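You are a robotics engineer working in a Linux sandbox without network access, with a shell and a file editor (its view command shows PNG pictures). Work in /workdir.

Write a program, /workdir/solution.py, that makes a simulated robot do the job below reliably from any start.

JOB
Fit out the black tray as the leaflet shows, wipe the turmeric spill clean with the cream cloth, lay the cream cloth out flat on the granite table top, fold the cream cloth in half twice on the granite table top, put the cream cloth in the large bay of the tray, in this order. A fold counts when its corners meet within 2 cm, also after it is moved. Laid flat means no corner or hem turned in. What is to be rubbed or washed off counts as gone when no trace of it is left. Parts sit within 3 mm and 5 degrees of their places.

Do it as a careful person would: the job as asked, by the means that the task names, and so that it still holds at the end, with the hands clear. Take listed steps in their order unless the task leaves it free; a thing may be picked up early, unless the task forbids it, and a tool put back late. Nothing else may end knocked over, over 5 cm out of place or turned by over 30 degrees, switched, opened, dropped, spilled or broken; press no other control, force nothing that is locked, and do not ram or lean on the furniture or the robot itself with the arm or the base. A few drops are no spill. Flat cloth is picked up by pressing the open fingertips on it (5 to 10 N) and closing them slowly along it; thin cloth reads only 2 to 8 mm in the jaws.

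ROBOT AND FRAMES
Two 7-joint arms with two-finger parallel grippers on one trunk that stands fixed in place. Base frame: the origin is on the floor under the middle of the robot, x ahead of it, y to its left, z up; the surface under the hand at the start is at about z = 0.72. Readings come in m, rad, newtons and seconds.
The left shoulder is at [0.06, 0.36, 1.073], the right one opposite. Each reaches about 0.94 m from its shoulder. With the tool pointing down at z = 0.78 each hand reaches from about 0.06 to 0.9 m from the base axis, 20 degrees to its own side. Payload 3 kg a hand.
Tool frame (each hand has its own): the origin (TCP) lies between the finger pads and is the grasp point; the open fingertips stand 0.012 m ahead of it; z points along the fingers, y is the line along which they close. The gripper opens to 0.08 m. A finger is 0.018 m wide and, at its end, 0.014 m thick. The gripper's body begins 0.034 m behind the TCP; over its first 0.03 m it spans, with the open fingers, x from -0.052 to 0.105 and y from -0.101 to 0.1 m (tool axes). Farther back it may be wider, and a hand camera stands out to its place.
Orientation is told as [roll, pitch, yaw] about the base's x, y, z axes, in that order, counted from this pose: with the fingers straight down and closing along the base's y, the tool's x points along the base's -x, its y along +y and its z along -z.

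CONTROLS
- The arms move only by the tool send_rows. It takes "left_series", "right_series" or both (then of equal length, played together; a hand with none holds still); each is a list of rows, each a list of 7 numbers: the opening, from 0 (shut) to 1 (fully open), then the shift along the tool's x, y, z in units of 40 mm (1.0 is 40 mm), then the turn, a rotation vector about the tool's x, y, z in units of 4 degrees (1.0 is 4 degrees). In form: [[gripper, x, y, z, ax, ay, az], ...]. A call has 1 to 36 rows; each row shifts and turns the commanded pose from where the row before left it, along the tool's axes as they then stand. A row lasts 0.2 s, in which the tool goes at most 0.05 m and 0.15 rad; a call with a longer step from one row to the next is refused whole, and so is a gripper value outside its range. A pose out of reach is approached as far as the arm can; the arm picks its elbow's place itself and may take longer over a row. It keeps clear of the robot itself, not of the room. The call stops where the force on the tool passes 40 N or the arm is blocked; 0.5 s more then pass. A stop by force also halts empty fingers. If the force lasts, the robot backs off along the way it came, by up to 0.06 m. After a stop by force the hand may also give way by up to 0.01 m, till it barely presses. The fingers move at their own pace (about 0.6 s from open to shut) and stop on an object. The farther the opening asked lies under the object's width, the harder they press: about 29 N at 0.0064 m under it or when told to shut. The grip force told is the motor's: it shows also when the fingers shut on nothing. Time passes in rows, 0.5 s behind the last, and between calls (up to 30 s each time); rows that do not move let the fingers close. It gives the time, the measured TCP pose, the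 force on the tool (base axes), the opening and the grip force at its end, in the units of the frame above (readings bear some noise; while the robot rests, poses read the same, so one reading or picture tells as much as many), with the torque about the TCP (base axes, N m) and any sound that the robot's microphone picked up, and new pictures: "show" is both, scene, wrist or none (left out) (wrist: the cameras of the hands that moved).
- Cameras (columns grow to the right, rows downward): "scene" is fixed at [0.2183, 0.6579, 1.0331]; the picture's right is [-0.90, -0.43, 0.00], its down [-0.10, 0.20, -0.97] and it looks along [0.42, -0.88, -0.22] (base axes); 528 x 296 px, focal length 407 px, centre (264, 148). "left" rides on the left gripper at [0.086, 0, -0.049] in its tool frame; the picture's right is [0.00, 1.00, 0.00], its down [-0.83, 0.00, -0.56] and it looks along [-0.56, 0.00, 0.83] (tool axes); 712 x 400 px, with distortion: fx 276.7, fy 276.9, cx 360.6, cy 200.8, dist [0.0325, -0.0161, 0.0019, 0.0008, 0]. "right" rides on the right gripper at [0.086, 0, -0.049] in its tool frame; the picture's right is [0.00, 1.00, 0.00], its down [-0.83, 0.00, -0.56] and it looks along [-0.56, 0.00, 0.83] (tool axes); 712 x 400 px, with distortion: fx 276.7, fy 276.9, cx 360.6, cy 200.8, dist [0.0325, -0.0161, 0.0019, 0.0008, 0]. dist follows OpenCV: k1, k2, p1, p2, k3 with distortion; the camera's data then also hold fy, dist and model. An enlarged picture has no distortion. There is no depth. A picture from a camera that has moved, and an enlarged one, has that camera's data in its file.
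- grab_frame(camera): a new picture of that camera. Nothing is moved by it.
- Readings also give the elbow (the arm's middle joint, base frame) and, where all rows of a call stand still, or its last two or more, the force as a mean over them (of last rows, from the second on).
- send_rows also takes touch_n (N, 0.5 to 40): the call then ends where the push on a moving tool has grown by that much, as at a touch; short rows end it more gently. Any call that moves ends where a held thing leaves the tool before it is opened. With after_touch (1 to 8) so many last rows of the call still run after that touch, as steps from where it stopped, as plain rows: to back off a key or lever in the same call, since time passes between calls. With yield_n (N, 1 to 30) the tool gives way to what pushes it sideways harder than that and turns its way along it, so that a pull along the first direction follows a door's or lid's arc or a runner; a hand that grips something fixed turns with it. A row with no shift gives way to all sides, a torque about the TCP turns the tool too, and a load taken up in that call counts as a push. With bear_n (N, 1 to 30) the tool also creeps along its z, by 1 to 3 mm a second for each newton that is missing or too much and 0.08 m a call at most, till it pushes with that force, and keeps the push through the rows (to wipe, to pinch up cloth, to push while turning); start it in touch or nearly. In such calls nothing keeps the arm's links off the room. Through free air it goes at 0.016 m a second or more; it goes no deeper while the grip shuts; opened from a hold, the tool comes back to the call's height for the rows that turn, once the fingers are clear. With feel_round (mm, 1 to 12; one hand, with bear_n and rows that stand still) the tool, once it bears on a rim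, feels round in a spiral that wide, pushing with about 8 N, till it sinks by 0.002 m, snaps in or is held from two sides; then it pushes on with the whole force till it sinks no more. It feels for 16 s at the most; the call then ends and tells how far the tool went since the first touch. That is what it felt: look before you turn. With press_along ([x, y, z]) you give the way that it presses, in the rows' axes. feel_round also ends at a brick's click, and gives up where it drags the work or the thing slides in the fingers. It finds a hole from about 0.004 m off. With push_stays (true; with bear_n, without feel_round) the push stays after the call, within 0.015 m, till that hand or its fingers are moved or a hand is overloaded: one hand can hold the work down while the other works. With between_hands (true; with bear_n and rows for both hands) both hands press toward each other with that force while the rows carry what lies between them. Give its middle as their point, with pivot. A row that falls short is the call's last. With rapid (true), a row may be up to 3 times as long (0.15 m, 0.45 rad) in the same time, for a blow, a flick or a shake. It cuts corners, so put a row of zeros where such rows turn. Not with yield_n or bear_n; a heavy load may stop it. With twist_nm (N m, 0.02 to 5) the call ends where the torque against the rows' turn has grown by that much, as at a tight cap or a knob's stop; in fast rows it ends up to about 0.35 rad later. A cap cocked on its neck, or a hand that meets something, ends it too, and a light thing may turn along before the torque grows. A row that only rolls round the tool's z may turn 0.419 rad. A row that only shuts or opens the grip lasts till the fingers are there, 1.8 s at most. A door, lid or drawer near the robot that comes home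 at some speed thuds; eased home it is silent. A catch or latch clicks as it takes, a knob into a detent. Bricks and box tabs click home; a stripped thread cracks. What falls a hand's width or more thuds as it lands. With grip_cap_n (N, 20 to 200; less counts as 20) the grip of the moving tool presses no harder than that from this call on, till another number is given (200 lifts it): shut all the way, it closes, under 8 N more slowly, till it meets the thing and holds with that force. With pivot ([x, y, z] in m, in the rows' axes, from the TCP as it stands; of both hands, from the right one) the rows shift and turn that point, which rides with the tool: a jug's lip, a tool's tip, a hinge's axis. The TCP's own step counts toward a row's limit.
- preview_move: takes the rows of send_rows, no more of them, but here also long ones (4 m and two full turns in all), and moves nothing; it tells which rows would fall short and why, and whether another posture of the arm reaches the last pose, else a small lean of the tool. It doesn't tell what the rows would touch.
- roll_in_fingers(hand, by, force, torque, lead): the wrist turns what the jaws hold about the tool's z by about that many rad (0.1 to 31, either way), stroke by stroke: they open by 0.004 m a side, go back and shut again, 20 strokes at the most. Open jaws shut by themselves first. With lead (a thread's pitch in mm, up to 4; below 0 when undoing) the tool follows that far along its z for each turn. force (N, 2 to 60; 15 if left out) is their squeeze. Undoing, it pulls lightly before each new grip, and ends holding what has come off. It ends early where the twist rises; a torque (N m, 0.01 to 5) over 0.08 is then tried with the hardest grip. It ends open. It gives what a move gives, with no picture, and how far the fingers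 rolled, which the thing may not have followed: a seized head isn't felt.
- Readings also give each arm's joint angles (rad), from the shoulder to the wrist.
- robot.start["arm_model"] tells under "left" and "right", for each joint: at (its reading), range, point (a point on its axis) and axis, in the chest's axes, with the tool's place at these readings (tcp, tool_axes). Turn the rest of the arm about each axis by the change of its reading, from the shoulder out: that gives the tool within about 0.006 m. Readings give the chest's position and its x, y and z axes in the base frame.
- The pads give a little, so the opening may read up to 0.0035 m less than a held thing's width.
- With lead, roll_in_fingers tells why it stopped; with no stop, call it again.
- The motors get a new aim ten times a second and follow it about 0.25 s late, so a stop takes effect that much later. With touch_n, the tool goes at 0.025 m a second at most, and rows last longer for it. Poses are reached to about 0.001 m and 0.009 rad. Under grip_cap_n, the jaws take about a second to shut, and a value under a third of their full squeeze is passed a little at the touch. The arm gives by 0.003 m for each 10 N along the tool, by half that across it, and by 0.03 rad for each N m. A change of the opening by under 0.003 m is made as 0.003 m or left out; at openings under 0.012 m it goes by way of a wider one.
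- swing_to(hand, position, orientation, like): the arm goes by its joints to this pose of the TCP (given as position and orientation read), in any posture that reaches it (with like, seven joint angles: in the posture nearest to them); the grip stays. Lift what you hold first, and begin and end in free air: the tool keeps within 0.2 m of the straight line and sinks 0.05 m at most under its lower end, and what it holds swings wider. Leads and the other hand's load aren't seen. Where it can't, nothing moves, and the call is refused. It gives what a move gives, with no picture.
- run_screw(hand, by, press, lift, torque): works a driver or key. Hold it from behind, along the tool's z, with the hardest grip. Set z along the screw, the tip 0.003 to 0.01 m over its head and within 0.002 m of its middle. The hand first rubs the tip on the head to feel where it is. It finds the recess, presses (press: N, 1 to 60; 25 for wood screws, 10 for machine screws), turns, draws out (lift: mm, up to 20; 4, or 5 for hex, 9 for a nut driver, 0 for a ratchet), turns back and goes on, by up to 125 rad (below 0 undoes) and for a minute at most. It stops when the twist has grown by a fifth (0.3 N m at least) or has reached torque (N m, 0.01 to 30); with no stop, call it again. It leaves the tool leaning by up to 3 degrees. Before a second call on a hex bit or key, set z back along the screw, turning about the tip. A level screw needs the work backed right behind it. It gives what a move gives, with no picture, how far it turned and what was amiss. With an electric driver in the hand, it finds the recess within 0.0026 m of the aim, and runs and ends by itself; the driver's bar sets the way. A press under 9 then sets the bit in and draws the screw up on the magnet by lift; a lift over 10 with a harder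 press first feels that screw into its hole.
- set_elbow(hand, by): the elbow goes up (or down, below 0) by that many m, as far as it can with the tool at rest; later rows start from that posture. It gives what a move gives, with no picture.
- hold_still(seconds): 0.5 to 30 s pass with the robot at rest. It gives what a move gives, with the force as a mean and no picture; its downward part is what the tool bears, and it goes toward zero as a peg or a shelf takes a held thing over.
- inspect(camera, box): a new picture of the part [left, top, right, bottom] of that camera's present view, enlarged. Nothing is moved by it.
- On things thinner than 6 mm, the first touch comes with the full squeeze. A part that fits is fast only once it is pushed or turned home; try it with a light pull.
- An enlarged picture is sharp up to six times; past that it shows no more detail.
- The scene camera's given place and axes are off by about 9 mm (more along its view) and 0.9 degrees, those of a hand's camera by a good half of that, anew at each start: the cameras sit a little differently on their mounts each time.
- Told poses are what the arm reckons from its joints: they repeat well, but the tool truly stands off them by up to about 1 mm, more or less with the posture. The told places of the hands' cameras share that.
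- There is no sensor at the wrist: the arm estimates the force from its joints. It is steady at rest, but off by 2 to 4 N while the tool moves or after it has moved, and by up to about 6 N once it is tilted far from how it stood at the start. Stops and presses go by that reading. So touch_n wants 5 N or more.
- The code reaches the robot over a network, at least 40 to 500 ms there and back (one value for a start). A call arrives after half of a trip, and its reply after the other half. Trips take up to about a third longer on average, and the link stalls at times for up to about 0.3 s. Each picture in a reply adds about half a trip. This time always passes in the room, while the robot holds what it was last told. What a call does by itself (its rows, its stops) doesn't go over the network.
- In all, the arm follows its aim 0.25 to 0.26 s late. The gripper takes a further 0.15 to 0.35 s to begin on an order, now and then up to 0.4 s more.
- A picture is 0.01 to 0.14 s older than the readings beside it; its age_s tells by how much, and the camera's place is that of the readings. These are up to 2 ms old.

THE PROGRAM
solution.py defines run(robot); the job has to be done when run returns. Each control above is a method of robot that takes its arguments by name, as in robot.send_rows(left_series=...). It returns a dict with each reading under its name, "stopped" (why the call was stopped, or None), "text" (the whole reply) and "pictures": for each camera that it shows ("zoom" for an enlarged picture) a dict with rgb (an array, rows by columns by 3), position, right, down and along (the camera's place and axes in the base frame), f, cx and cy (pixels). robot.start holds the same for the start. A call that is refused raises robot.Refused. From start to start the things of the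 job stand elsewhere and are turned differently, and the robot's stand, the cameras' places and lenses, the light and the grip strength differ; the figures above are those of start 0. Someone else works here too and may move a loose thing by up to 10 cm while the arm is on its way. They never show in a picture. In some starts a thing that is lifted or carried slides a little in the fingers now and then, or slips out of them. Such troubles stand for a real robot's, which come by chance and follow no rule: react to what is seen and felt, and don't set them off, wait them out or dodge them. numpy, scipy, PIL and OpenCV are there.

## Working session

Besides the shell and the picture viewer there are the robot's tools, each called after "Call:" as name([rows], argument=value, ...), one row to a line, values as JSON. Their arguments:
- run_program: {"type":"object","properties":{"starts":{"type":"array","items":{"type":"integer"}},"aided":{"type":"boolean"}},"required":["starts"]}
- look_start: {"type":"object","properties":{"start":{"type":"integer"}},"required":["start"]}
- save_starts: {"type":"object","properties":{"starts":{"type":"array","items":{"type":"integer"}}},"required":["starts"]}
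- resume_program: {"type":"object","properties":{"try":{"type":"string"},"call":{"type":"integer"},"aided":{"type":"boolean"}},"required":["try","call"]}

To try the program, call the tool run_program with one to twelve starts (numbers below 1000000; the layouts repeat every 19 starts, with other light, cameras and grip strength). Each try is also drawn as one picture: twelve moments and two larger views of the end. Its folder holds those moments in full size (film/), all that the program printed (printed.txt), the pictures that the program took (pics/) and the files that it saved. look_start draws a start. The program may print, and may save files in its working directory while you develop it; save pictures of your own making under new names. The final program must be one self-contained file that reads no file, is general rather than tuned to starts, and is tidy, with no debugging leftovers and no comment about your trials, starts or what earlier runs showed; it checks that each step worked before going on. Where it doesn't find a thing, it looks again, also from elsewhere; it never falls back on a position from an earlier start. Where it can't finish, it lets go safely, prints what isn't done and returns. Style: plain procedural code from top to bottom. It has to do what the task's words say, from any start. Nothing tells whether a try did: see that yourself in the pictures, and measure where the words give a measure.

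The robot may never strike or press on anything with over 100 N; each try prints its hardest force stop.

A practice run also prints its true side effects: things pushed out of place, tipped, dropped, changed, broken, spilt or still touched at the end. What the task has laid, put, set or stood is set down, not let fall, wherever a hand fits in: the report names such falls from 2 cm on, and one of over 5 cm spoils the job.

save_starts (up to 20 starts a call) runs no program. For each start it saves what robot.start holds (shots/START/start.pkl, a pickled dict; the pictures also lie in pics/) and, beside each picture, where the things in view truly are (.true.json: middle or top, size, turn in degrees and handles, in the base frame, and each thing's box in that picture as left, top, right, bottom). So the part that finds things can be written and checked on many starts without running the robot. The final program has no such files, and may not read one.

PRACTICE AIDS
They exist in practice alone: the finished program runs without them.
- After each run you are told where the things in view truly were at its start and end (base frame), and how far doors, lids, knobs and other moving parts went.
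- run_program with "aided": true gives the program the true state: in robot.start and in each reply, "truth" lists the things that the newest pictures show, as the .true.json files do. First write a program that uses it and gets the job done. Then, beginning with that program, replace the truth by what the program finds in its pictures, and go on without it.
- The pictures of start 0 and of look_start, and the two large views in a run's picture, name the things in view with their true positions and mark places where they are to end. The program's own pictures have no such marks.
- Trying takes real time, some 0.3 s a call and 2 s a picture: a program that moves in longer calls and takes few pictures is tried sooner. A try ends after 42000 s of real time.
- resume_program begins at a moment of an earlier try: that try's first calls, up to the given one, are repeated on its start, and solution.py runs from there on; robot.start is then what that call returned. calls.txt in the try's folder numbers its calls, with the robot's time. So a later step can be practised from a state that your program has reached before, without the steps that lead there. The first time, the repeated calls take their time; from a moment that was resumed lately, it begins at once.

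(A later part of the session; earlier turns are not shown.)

View /workdir/view/a.png

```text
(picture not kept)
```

```bash
cd /workdir; ls; ls dev; wc -l src/*; cat src/10_base.py
```

```text
__pycache__
dev
pics
runs
shots
solution.py
src
src_068
src_074
src_076
src_old
start0
view
after.py
all.py
build.sh
cal.py
cal004.pkl
e1.py
e2.py
e3.py
ed.py
ends.py
exp.py
f.py
f1.py
g.sh
gaps.py
geo.py
h.py
holds.py
k.py
l.sh
last.py
lib0.py
load.py
mont.py
mv.py
pics.py
r.sh
resume.py
s.sh
seats.py
some.py
sub.py
sv.py
t.py
t.sh
t2.py
tab.py
tail.py
tr.py
undef.py
v.sh
v11.sh
wrap.py
x1.py
x10.py
x11.py
x12.py
x2.py
x3.py
x4.py
x5.py
x6.py
x7.py
x8.py
x9.py
xl.py
xl2.py
xl3.py
y1.py
y10.py
y11.py
y12.py
y13.py
y14.py
y15.py
y16.py
y17.py
y18.py
y19.py
y2.py
y3.py
y4.py
y5.py
y6.py
y7.py
y8.py
y9.py
z1.py
  374 src/10_base.py
  291 src/20_find.py
  352 src/30_parts.py
  203 src/40_see.py
  283 src/50_cloth.py
  212 src/60_fold.py
   30 src/90_run.py
 1745 total
"""Fit out the tray, wipe up the spill, then spread, fold and stow the cloth."""

import re

import cv2
import numpy as np
from scipy import ndimage
from scipy.optimize import least_squares
from scipy.spatial.transform import Rotation

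HANDS = ("left", "right")
SIDE = {"left": 1.0, "right": -1.0}
OTHER = {"left": "right", "right": "left"}
TABLE = 0.72                # height of the table top
TIP = 0.012                 # fingertips ahead of the TCP
JAW = 0.08                  # full opening
TRAVEL = TABLE + 0.16       # TCP height that clears everything but the leaflet
HOVER = TABLE + 0.075       # TCP height that clears the cloth
UP = np.array([0.0, 0.0, 1.0])

state = {}                  # the robot, its last reading and what has been seen so far


# ---------------------------------------------------------------- geometry

def unit(vector):
    vector = np.asarray(vector, float)
    return vector / max(np.linalg.norm(vector), 1e-9)


def heading(vector):
    return float(np.arctan2(vector[1], vector[0]))


def direction(angle):
    return np.array([np.cos(angle), np.sin(angle)])


def left_of(vector):
    return np.array([-vector[1], vector[0]])


def wrap(angle, period=2 * np.pi):
    return (angle + period / 2) % period - period / 2


def at(xy, z):
    return np.array([xy[0], xy[1], z], float)


def spin(yaw):
    return Rotation.from_euler("z", yaw).as_matrix()


def tool(yaw=0.0, lean=0.0):
    """Tool axes: fingers down, leant so that the camera rises, then turned by yaw."""
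    return spin(yaw) @ Rotation.from_euler("y", lean).as_matrix() @ np.diag([-1.0, 1.0, -1.0])


def tipped(axes, way, angle):
    """Tool axes with the wrist tipped over toward a direction on the table."""
    return Rotation.from_rotvec(angle * at(left_of(way), 0)).as_matrix() @ axes


def tips_at(point, axes):
    """The pose that brings the middle of the fingertips to a point."""
    return point - TIP * axes[:, 2], axes


def tool_yaw(axes):
    return heading(axes[:, 1]) - np.pi / 2


def shoulder(hand):
    return np.array([0.06, 0.36 * SIDE[hand], 1.073])


def wrist_twist(hand, position, yaw):
    """How far the last joint stands from the middle of its range."""
    return wrap(yaw - heading(at(position, 0) - shoulder(hand)) + SIDE[hand] * np.pi / 4)


def reachable(hand, position, axes):
    to_flange = position - 0.207 * axes[:, 2] - shoulder(hand)
    along = to_flange @ axes[:, 2]
    across = np.linalg.norm(to_flange - along * axes[:, 2])
    stretch = np.hypot(along, across - 0.088)
    return 0.2 < stretch < 0.705 and abs(wrist_twist(hand, position, tool_yaw(axes))) < 2.55


def easy_yaw(hand, position, yaw):
    """Of a yaw and its opposite, the one that is easier on the wrist."""
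    return min((yaw, yaw + np.pi), key=lambda y: abs(wrist_twist(hand, position, y)))


# ---------------------------------------------------------------- motion

def pose(hand):
    reading = state["reading"]
    turn = Rotation.from_euler("xyz", reading[hand + "_orientation"]).as_matrix()
    return np.array(reading[hand + "_position"], float), turn @ tool()


def opening(hand):
    return state["reading"][hand + "_grip_width"]


def holds_cloth(hand):
    return 0.001 < opening(hand) < 0.016


def make_rows(hand, track):
    position, axes = pose(hand)
    rows = []
    for point in track:
        if len(point) > 2:
            state["grip"][hand] = point[2]
        shift = axes.T @ (point[0] - position) / 0.04
        turn = np.degrees(Rotation.from_matrix(axes.T @ point[1]).as_rotvec()) / 4
        grip = float(np.clip(state["grip"][hand] / JAW, 0, 1))
        rows.append([grip] + shift.tolist() + turn.tolist())
        position, axes = point[:2]
    return rows


def play(tracks, **options):
    """Take each hand through its list of (position, axes[, opening]), one pose a row."""
    while all(tracks.values()):
        series = {hand + "_series": make_rows(hand, track[:36]) for hand, track in tracks.items()}
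        reading = state["reading"] = state["robot"].send_rows(**series, **options)
        done = 36
        if slip := re.search(r"row (\d+).*held thing left", reading["stopped"] or ""):
            # A pleat that only settles in the jaws stops the call too; then the rest is played.
            state["reading"] = state["robot"].hold_still(seconds=0.5)
            if not all(holds_cloth(hand) for hand in tracks if state["grip"][hand] == 0):
                return False
            done = min(reversed(range(int(slip[1]))), key=lambda row: sum(
                np.linalg.norm(track[row][0] - pose(hand)[0]) for hand, track in tracks.items()))
        elif reading["stopped"] or "out of reach" in reading["text"]:
            return False
        tracks = {hand: track[done:] for hand, track in tracks.items()}
    return True


def between(hand, start, goal, shares):
    """Poses on the straight way between two poses; the wrist turns within its range."""
    yaws = [tool_yaw(axes) for _, axes in (start, goal)]
    bearings = [heading(position - shoulder(hand)) for position, _ in (start, goal)]
    turn = (wrist_twist(hand, goal[0], yaws[1]) + bearings[1]
            - wrist_twist(hand, start[0], yaws[0]) - bearings[0])
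    tilt = Rotation.from_matrix((spin(turn) @ start[1]).T @ goal[1]).as_rotvec()
    poses = [(start[0] + share * (goal[0] - start[0]),
              spin(share * turn) @ start[1] @ Rotation.from_rotvec(share * tilt).as_matrix())
             for share in shares]
    return poses, abs(turn) + np.linalg.norm(tilt)


def follow(paths, speed=0.2, settle=0, **options):
    """Take the hands together through equally many waypoints (position, axes)."""
    tracks = {hand: [pose(hand)] for hand in paths}
    for goals in zip(*paths.values()):
        count = 1
        for hand, goal in zip(paths, goals):
            start = tracks[hand][-1]
            count = max(count, np.linalg.norm(goal[0] - start[0]) / (0.2 * speed),
                        between(hand, start, goal, [])[1] / 0.14)
        count = int(np.ceil(count))
        for hand, goal in zip(paths, goals):
            shares = np.arange(1, count + 1) / count
            tracks[hand] += between(hand, tracks[hand][-1], goal, shares)[0]
    return play({hand: track[1:] + track[-1:] * settle for hand, track in tracks.items()},
                **options)


def move(hand, position, axes=None, speed=0.2, **options):
    axes = pose(hand)[1] if axes is None else axes
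    return follow({hand: [(np.asarray(position, float), axes)]}, speed, **options)


def rise(hand, height, speed=0.2):
    position = pose(hand)[0]
    if position[2] < height - 0.005:
        move(hand, at(position, height), speed=speed)


def set_jaws(hands, width, rows=3, **options):
    """Change the opening evenly over some rows, with the hands at rest."""
    tracks = {}
    for hand in hands:
        widths = np.linspace(opening(hand), width, rows + 1)[1:].tolist() + [width] * 2
        tracks[hand] = [(*pose(hand), w) for w in widths]
    return play(tracks, **options)


# ---------------------------------------------------------------- cameras

def make_view(picture, mount, grey):
    """A picture with its corrected camera; colours are scaled so that the granite reads 1."""
    axes = np.array([picture["right"], picture["down"], picture["along"]], float).T
    matrix = np.array([[picture["f"], 0, picture["cx"]],
                       [0, picture.get("fy", picture["f"]), picture["cy"]], [0, 0, 1.0]])
    return {"rgb": (picture["rgb"] / grey).astype(np.float32),
            "position": np.array(picture["position"], float) + axes @ mount[:3],
            "axes": axes @ Rotation.from_rotvec(mount[3:6]).as_matrix(),
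            "matrix": matrix, "dist": np.array(picture.get("dist", np.zeros(5)), float)}


def hand_view(hand, picture):
    view = make_view(picture, state["mount"][hand], state["grey"][hand])
    position, axes = pose(OTHER[hand])
    body = position + box_corners((-0.055, -0.105, -0.2), (0.11, 0.105, -0.03)) @ axes.T
    view["clear"] = ~(finger_shade(view, "left") | finger_shade(view, "right")
                      | silhouette(view, body))
    return view


def look(hand):
    return hand_view(hand, state["robot"].grab_frame(camera=hand)["pictures"][hand])


def project(view, points):
    local = (np.asarray(points) - view["position"]) @ view["axes"]
    depth = np.maximum(local[..., 2], 1e-3)
    x, y = local[..., 0] / depth, local[..., 1] / depth
    square = np.minimum(x * x + y * y, 3.0)
    k1, k2, p1, p2 = view["dist"][:4]
    radial = 1 + k1 * square + k2 * square ** 2
    u, v = np.clip(x, -2, 2), np.clip(y, -2, 2)
    x = x * radial + 2 * p1 * u * v + p2 * (square + 2 * u * u)
    y = y * radial + p1 * (square + 2 * v * v) + 2 * p2 * u * v
    matrix = view["matrix"]
    return np.stack([x * matrix[0, 0] + matrix[0, 2], y * matrix[1, 1] + matrix[1, 2]], -1)


def cast(view, pixels, z):
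    """Where the rays through some pixels meet the level z."""
    pixels = np.asarray(pixels, float).reshape(-1, 1, 2)
    flat = cv2.undistortPoints(pixels, view["matrix"], view["dist"]).reshape(-1, 2)
    rays = np.c_[flat, np.ones(len(flat))] @ view["axes"].T
    reach = (z - view["position"][2]) / np.minimum(rays[:, 2], -1e-3)
    return view["position"] + rays * reach[:, None]


def make_grid(centre, half, step):
    """A map of part of the table: rows run along x, columns along y."""
    half = np.ones(2) * half
    return {"origin": np.asarray(centre[:2], float) - half, "step": step,
            "shape": tuple(np.round(2 * half / step).astype(int) + 1)}


def to_world(grid, cells):
    return grid["origin"] + np.asarray(cells, float) * grid["step"]


def to_cells(grid, points):
    return (np.asarray(points, float)[..., :2] - grid["origin"]) / grid["step"]


def grid_points(grid):
    return to_world(grid, np.moveaxis(np.indices(grid["shape"]), 0, -1))


def sample(view, points):
    """The colours at an array of world points, and which of these points are in sight."""
    pixels = project(view, points).astype(np.float32)
    clear = view.get("clear", np.ones(view["rgb"].shape[:2], bool)).astype(np.float32)
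    seen = cv2.remap(clear, pixels, None, cv2.INTER_LINEAR) > 0.99
    return cv2.remap(view["rgb"], pixels, None, cv2.INTER_LINEAR), seen


def top_view(view, grid, z=TABLE):
    return sample(view, np.dstack([grid_points(grid), np.full(grid["shape"], z)]))


def box_corners(low, high):
    return np.array([[x, y, z] for x in (low[0], high[0]) for y in (low[1], high[1])
                     for z in (low[2], high[2])])


def silhouette(view, corners):
    """The pixels covered by the convex body with these corners."""
    mask = np.zeros(view["rgb"].shape[:2], np.uint8)
    edges = np.linspace(corners[:, None], corners[None], 12).reshape(-1, 3)
    ahead = edges[(edges - view["position"]) @ view["axes"][:, 2] > 0.02]
    if len(ahead):
        pixels = np.clip(project(view, ahead), -20000, 20000).astype(np.int32)
        cv2.fillConvexPoly(mask, cv2.convexHull(pixels), 1)
    return mask > 0


def finger_shade(view, hand):
    """The pixels that a hand's own fingers cover."""
    position, axes = pose(hand)
    inner = opening(hand) / 2
    finger = np.vstack([box_corners((-0.011, inner - 0.001, -0.012), (0.011, inner + 0.017, 0.013)),
                        box_corners((-0.012, inner, -0.032), (0.012, inner + 0.028, -0.022))])
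    return np.logical_or(*[silhouette(view, position + (finger * [1, side, 1]) @ axes.T)
                           for side in (1, -1)])


def blobs(mask, least=1):
    """The connected patches of a mask with at least so many pixels, largest first."""
    labels, _ = ndimage.label(mask, np.ones((3, 3)))
    sizes = np.bincount(labels.ravel())[1:]
    return [labels == i + 1 for i in np.argsort(-sizes)[:12] if sizes[i] >= least]


def morph(mask, operation, radius):
    disc = cv2.getStructuringElement(cv2.MORPH_ELLIPSE, (2 * radius + 1, 2 * radius + 1))
    return cv2.morphologyEx(mask.astype(np.uint8), operation, disc) > 0


def blur(image, sigma):
    return cv2.GaussianBlur(image.astype(np.float32), (0, 0), sigma)


def match_speckle(views, grid):
    """Pixel pairs that show the same speck of granite in two views."""
    maps = []
    for view in views:
        rgb, seen = top_view(view, grid)
        grey = rgb.mean(2) / np.median(rgb[seen])
        maps.append((blur(grey, 1) - blur(grey, 5), seen))
    half, slack = 18, 24
    reach = half + slack
    pairs = []
    for row in range(reach, grid["shape"][0] - reach, 24):
        for column in range(reach, grid["shape"][1] - reach, 24):
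            patch = np.s_[row - half:row + half + 1, column - half:column + half + 1]
            around = np.s_[row - reach:row + reach + 1, column - reach:column + reach + 1]
            if not all(seen[patch].all() for _, seen in maps) or maps[0][0][patch].std() > 0.09:
                continue
            score = cv2.matchTemplate(maps[1][0][around], maps[0][0][patch], cv2.TM_CCOEFF_NORMED)
            i, j = np.unravel_index(score.argmax(), score.shape)
            if score[i, j] < 0.5 or min(i, j) == 0 or max(i, j) == 2 * slack:
                continue
            fine = [0.5 * (a - c) / (a - 2 * b + c - 1e-9)
                    for a, b, c in (score[i - 1:i + 2, j], score[i, j - 1:j + 2])]
            cells = [(row, column), (row + i - slack + fine[0], column + j - slack + fine[1])]
            pairs.append([project(view, at(to_world(grid, cell), TABLE))
                          for view, cell in zip(views, cells)])
    return np.array(pairs).reshape(-1, 2, 2)


def fit_mount(pictures, centre):
    """The shift and turn of a camera on its mount, and the granite's colour in it."""
    grid = make_grid(centre, 0.3, 0.001)
    views = [make_view(picture, np.zeros(6), 1.0) for picture in pictures]
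    matches = {(a, b): match_speckle((views[a], views[b]), grid)
               for b in range(len(views)) for a in range(b)}
    matches = {key: pairs for key, pairs in matches.items() if len(pairs)}
    if sum(len(pairs) for pairs in matches.values()) < 40:
        raise RuntimeError("the hand cameras show too little of the table to be calibrated")
    # Unknown are the mount, the table's height and the arm's own small error in each view.
    spread = np.array([0.005] * 3 + [0.007] * 3 + [0.001]
                      + ([0.0005] * 3 + [0.0015] * 3) * len(pictures))

    def misfit(guess):
        trial = [make_view({**picture, "rgb": np.zeros(3)}, guess[:6] + error, 1.0)
                 for picture, error in zip(pictures, guess[7:].reshape(-1, 6))]
        z = TABLE + guess[6]
        gaps = [(cast(trial[a], pairs[:, 0], z) - cast(trial[b], pairs[:, 1], z))[:, :2].ravel()
                for (a, b), pairs in matches.items()]
        return np.r_[weights * np.concatenate(gaps) / 0.0007, guess / spread], np.concatenate(gaps)

    guess, weights = np.zeros(len(spread)), 0.05
    for tolerance in (0.004, 0.002, 0.001, 0.0005, 0.0005):
        guess = least_squares(lambda g: misfit(g)[0], guess, x_scale=spread, max_nfev=4).x
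        weights = 1 / (1 + (misfit(guess)[1] / tolerance) ** 2)
    guess[:3] -= guess[6] * views[0]["axes"][2]
    rgb, seen = top_view(views[0], make_grid((0.55, 0.0), (0.15, 0.45), 0.003))
    colours = rgb[seen]
    level = colours.sum(1) / np.median(colours.sum(1))
    return guess[:6], np.median(colours[abs(level - 1) < 0.25], axis=0)
```

```bash
cd /workdir; cat src/60_fold.py; cat src/90_run.py; cat dev/wrap.py; cat dev/build.sh
```

```text
# ---------------------------------------------------------------- folding

OUTWARD = {"left": np.array([0.0, 1.0]), "right": np.array([0.0, -1.0])}
CLAMP_ROLL = {"left": 1.1, "right": 0.9}
STRIP = np.array([0.137, 0.354])        # the cloth folded once, across and along the red band
STACK = np.array([0.137, 0.172])        # and folded twice


def has_size(cloth, size, slack):
    """Whether a folded cloth's sides are as long as they are when its corners meet."""
    corners = corners_of(cloth, folded_yaw(cloth))
    sides = np.linalg.norm(corners - np.roll(corners, -1, axis=0), axis=1)
    log("size", np.round(1000 * (sides - np.tile(size, 2))))
    return (abs(sides - np.tile(size, 2)) < np.tile(slack, 2)).all()


def fold_once(cloth):
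    """Carry the far corners over onto the near ones and stroke them down."""
    far_left, left, right, far_right = corners_of(cloth, 0)
    if not pinch_corners(cloth, far_left, far_right, V["b"], -0.017, 0.04):
        return False
    span = SHEET[0] - 2 * V["b"] - 0.004
    rising, falling = ((0.1, 0.053, 0), (0.3, 0.09, -0.05), (0.62, 0.097, -0.12)), ((0.52, 0.071, -0.24), (1, 0.032, -0.3))
    for arc in (rising, falling):
        if arc is falling:
            left, right = spot_corner("left", left, (-1, 1)), spot_corner("right", right, (-1, -1))
            log("near", left, right)
        start, start_way, _ = bar_now()
        hem, way = (left + right) / 2, heading(left - right) - np.pi / 2
        end = hem + 0.037 * direction(way)
        if not bar([(start + share * (end - start), TABLE + height,
                     start_way + share * (way - start_way), span, lean)
                    for share, height, lean in arc], speed=0.12, settle=1):
            lay_down()
            return False
    set_jaws(HANDS, JAW, rows=1)
    bar([(end - 0.01 * direction(way), HOVER, way, span, -0.15)], speed=0.1)
    peek("rel1")
    state["grip"].update(left=0.0, right=0.0)
    stroke = ([(0.08, HOVER)] + [(0.08, STROKE)] * 3
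              + [(-0.012, STROKE), (-0.02, STROKE + 0.01), (-0.02, HOVER)])
    bar([(hem + inside * direction(way), z, way, SHEET[0] - 0.03, 0) for inside, z in stroke], speed=0.08)
    state["cloth"] = hem + STRIP[0] / 2 * direction(way)
    peek("s"); dump_state("fold1")
    return True


def edge_pose(hand, xy, height, roll):
    """A hand with its fingertips over a point and its wrist tipped toward its side of the table."""
    return tips_at(at(xy, TABLE + height), tipped(tool(), OUTWARD[hand], roll))


def clamp_pose(hand, spot, width):
    """A hand at the table's edge; as its jaws shut, the lower finger rises beside the edge."""
    position, axes = edge_pose(hand, spot, 0.003, CLAMP_ROLL[hand])
    sunk = np.sin(CLAMP_ROLL[hand]) - 0.34
    return position - width * (SIDE[hand] * axes[:, 1] / 2 + sunk * UP), axes, width


def clamp_spot(hand, farthest):
    """Where along the table's edge a hand can come in from outside."""
    y = find_table_edge(hand, min(farthest, 0.47)) + 0.005 * SIDE[hand]
    for x in np.arange(farthest, farthest - 0.13, -0.01):
        if reachable(hand, *clamp_pose(hand, (x, y + 0.075 * SIDE[hand]), JAW)[:2]):
            break
    return np.array([x, y])


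def reach_edge(cloth, hand, spot, width, **other_hand):
    """Bring the open jaws round the cloth where it sticks out over the table's edge."""
    position, axes, state["grip"][hand] = clamp_pose(hand, spot, width)
    outside = position + at(0.055 * OUTWARD[hand], 0)
    return (travel({hand: (at(outside, TABLE + 0.1), axes), **other_hand})
            and cloth_in_place(cloth, hand) and move(hand, outside, axes)
            and move(hand, position, axes, speed=0.08, settle=1))


def clamp(hand, spot, width):
    """Shut the jaws flat on all layers of the cloth."""
    play({hand: [clamp_pose(hand, spot, width * max(0, 1 - row / 7)) for row in range(1, 11)]})
    log("WIDTH", opening(hand))
    return holds_cloth(hand)


def leave_edge(hand, spot, width):
    """Take the empty hand back out from under the cloth and up."""
    if pose(hand)[0][2] < HOVER:
        position, axes, state["grip"][hand] = clamp_pose(hand, spot + 0.055 * OUTWARD[hand], width)
        follow({hand: [(position, axes), (at(position, TABLE + 0.1), axes)]}, speed=0.08)


def withdraw(hand, width):
    """Open the jaws a little and draw them off the cloth backward."""
    set_jaws([hand], width, rows=2)
    position, axes = pose(hand)
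    move(hand, position - 0.04 * axes[:, 2], speed=0.08)


def fold_again(spot):
    """Slide one end of the strip over the table's edge, take it there and lay it on the other."""
    inset, length = 0.063, None
    for _ in range(8):
        cloth = scan_cloth()
        if length is None and not has_size(cloth, STRIP, (0.022, 0.03)):
            return False
        _, outer, inner, _ = corners_of(cloth, folded_yaw(cloth))
        length = length or np.linalg.norm(outer - inner)
        goal = spot + (-inset, 0.017 - length)
        turn = wrap(np.pi / 2 - heading(outer - inner))
        log("strip", inner - goal, turn, length)
        if np.abs(inner - goal).max() > 0.005 or abs(turn) > 0.035:
            shift_cloth(cloth, inner, goal, turn)
            continue
        start = np.array([outer[0] + inset, spot[1]])
        lookout = at(inner + (0.02, -0.15), TABLE + 0.2), tool(0, 0.4)
        if reach_edge(cloth, "left", start, 0.06, right=lookout):
            # The right camera watches how far the closing jaws draw the strip in.
            drawn = -spot_hem("right", inner)
            if clamp("left", start, 0.06):
                drawn += spot_hem("right", inner)
                break
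        leave_edge("left", start, 0.06)
    else:
        return False
    log("drawn", drawn)
    park("right")
    end = inner + (inset, V["short"] + 2 * drawn)
    arc = [edge_pose("left", start + share * (end - start), height, roll)
           for share, height, roll in ((0.01, 0.022, 0.9), (0.06, 0.045, 0.5), (0.16, 0.062, 0),
                                       (0.32, 0.07, -0.45), (0.55, 0.07, -0.7), (0.85, 0.055, -0.7),
                                       (1, 0.031, -0.6))]
    follow({"left": arc}, speed=0.1)
    peek("arc")
    withdraw("left", 0.025)
    state["cloth"] = inner + STACK / 2
    return has_size(scan_cloth(), STACK, (0.028, 0.028))


def fold_cloth():
    """Lay the cloth out flat and fold it twice; a fold that went askew is shaken out again."""
    spot = clamp_spot("left", 0.52)
    state["spot"] = spot; dump_state("edge")
    for _ in range(4):
        cloth = lay_flat()
        dump_state("flat")
        if fold_once(cloth) and fold_again(spot):
            return
    raise RuntimeError("the corners of the folded cloth would not meet")


# ---------------------------------------------------------------- stowing

def take_stack(spot, lane):
    """Slide the folded cloth past the tray till its open end sticks out over the table's right
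    edge, and take it there."""
    for _ in range(10):
        cloth = scan_cloth()
        centre, yaw = cloth["centre"], wrap(folded_yaw(cloth))
        square = (cloth["outline"] - centre) @ spin(yaw)[:2, :2]
        x = square[:, 0].min() + V["inset"]
        mark = np.array([x, square[abs(square[:, 0] - x) < 0.012, 1].min()])
        goal = spot - (0, V["over"]) - mark
        log("stack", centre - goal, yaw)
        if np.abs((centre - goal) * (0.3, 1)).max() < 0.004 and abs(yaw) < 0.08:
            start = np.array([centre[0] + spin(yaw)[0, :2] @ mark, spot[1]])
            if reach_edge(cloth, "right", start, JAW) and clamp("right", start, JAW):
                return start
            leave_edge("right", start, JAW)
        elif centre[1] > spot[1] + 0.15 and (abs(centre[0] - lane) > 0.02 or abs(yaw) > 0.15
                                             or press_margin("right", [centre]) < 0):
            shift_cloth(cloth, centre, np.array([lane, room()[1] + 0.2]), -yaw)
        else:
            route = [(centre, 0), (np.array([lane, min(centre[1], room()[1] + 0.1)]), -yaw),
                     (np.array([lane, goal[1] + 0.15]), -yaw)]
            route = route[:3 if centre[1] > goal[1] + 0.15 else 1] + [(goal, -yaw)]
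            slide_cloth(cloth, route, axes=tool(yaw, 0.25))
    raise RuntimeError("the folded cloth could not be taken up")


def lay_in_bay(start):
    """Turn the held cloth over toward the tray, draw it in over the rim and set it down."""
    tray = state["tray"]
    lane = LARGE_BAY[0] + V["inset"] - STACK[0] / 2
    rising = [edge_pose("right", start + (x, y), height, roll) for x, y, height, roll in V["rise"]]
    falling = [edge_pose("right", placed(tray, (lane, y, 0)), height, roll) for y, height, roll in V["fall"]]
    peek("held")
    follow({"right": rising}, speed=0.1)
    peek("s")
    follow({"right": falling[:2]}, speed=0.1)
    peek("s")
    follow({"right": falling[2:]}, speed=0.1)
    log("WIDTH", opening("right")); peek("in")
    state["cloth"] = placed(tray, LARGE_BAY)[:2]
    withdraw("right", 0.028)


def stow():
    """Bring the folded cloth into the large bay and see that it lies there, still folded."""
    state["grip"]["right"] = JAW
    locate_tray((0.0, 0.0, 0.24), 0.3)
    lane = placed(state["tray"], standing_box(TRAY_SIZE))[:, 0].min() - STACK[0] / 2 - 0.015
    spot = clamp_spot("right", lane)
    lay_in_bay(take_stack(spot, lane))
    cloth = scan_cloth()
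    outline = within(state["tray"], np.insert(cloth["outline"], 2, TABLE, axis=1)) - LARGE_BAY
    log("bay", outline.min(0), outline.max(0))
    if (abs(outline[:, :2]) > BAY_SIZE / 2 + 0.01).any():
        raise RuntimeError("the cloth did not come to lie in the bay")
    if not has_size(cloth, STACK, (0.028, 0.028)):
        raise RuntimeError("the cloth lies in the bay, but its folds have shifted")


# ---------------------------------------------------------------- the job

def let_go_safely():
    """Lower whatever a hand still holds till it touches, and release it."""
    for hand in HANDS:
        if state["grip"][hand] == 0 and opening(hand) > 0.001:
            position, axes = pose(hand)
            move(hand, at(position, STROKE + 0.005), tool(tool_yaw(axes)), speed=0.025, touch_n=7)
            let_go(hand, opening(hand) + 0.02)


def run(robot):
    state.clear()
    state.update(robot=robot, reading=robot.start, grip={hand: JAW for hand in HANDS},
                 mount={}, grey={}, tray=None, parts={}, seated=set())
    to_do = {"look round": calibrate, "fit out the tray": fit_out_tray, "wipe the spill": wipe_spill,
             "lay out and fold the cloth": fold_cloth, "put the cloth in the bay": stow}
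    try:
        for name, step in list(to_do.items()):
            step()
            del to_do[name]
            dump_state(dict(fit_out_tray="fitted", wipe_spill="wiped", fold_cloth="fold2", stow="stowed").get(step.__name__, "begun"))
        print("The job is done.")
    except (RuntimeError, ValueError, robot.Refused) as trouble:
        log(_tb.format_exc())
        print(f"Stopped, because {trouble}. Not done: {'; '.join(to_do)}.")
        let_go_safely()
    park(*HANDS)


# ---- development wrapper ----
import pickle as _pk, time as _tm, traceback as _tb
_LOGF=[]; CAP=720
def log(*a):
    if not _LOGF: _LOGF.append(open('log.txt','w'))
    with np.printoptions(precision=4,suppress=True,linewidth=200):
        print(*a,file=_LOGF[0],flush=True)
class _Spy:
    def __init__(s,robot):
        s._r=robot; s.start=robot.start; s.Refused=robot.Refused; s._f=open('calls.pkl','wb'); s.n=0; s.T={}; s.t0=_tm.time()
        s._keep('start',{},robot.start)
    def _keep(s,name,kw,r):
        d={k:v for k,v in r.items() if k!='pictures'}
        d['pictures']={c:{k:v for k,v in p.items() if k!='rgb'} for c,p in (r.get('pictures') or {}).items()}
        _pk.dump((name,kw,d),s._f); s._f.flush()
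        for x in r.get('truth') or []: s.T[x['name']]=x
        if 'time' in r and name!='start':
            hs=[h for h in ('left','right') if h+'_series' in kw or kw.get('hand')==h]
            log('  #%d'%s.n,r['time'],name[:5],{k:v for k,v in kw.items() if 'series' not in k and k not in('position','orientation','like')} or '',*['%s %s %s F%s w%s'%(h[0].upper(),r[h+'_position'],r[h+'_orientation'],r[h+'_contact_force'],r[h+'_grip_width']) for h in hs],r['stopped'] or '',*[l for l in r['text'].split('\n') if not l.startswith(('time','left_','right_','chest','stopped')) and 'joints allow' not in l])
        elif name!='start': log('  #%d'%s.n,name,kw.get('camera',''),*[(x['own_corners'],x['lies_open']) for x in r.get('truth') or [] if 'cloth' in x['name']],*['SPILL' for x in r.get('truth') or [] if 'spill' in x['name']])
    def __getattr__(s,name):
        f=getattr(s._r,name)
        def g(**kw):
            if state['reading'].get('time',0)-s.start.get('time',0)>CAP: raise SystemError('time cap')
            r=f(**kw); s.n+=1; s._keep(name,kw,r); return r
        return g
_run=run
def run(robot):
    spy=_Spy(robot)
    try: _run(spy)
    except Exception:
        log(_tb.format_exc()); print('EXC',_tb.format_exc().split('\n')[-2])
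    finally: log('wall',_tm.time()-spy.t0)

def dump_state(tag=''):
    t=state['robot'].T.get('cream cloth')
    log('STAGE',tag,state['robot'].n,state['reading'].get('time'))
    if t: log('TRUTH',tag,t['own_corners'],t['lies_open'],t['top_z'])
    _pk.dump({k:v for k,v in state.items() if k not in ('robot','reading')},open('state_%s.pkl'%tag,'wb'))
def peek(tag):
    if state['robot'].T:
        state['robot'].grab_frame(camera='right' if tag in ('held','in','s') else 'left'); t=state['robot'].T['cream cloth']; log('TRUTH',tag,t['own_corners'],t['lies_open'],t['top_z'])
def begin(robot):
    state.clear()
    state.update(robot=robot, reading=robot.start, grip={hand: JAW for hand in HANDS}, mount={}, grey={}, tray=None, parts={}, seated=set())
V=dict(b=0.02,short=0.022,inset=0.055,over=0.024,
  rise=((0,0.003,0.025,0.75),(0,0.019,0.055,0.45),(0.005,0.05,0.09,0),(0.04,0.1,0.12,-0.3)),
  fall=((-0.17,0.13,-0.5),(-0.09,0.1,-0.7),(0,0.06,-0.7),(0.056,0.035,-0.6)))
#!/bin/bash
# build.sh [extra files]: development build
cd /workdir; cat src/*.py "$@" dev/wrap.py > solution.py; python3 -m py_compile solution.py; date
```

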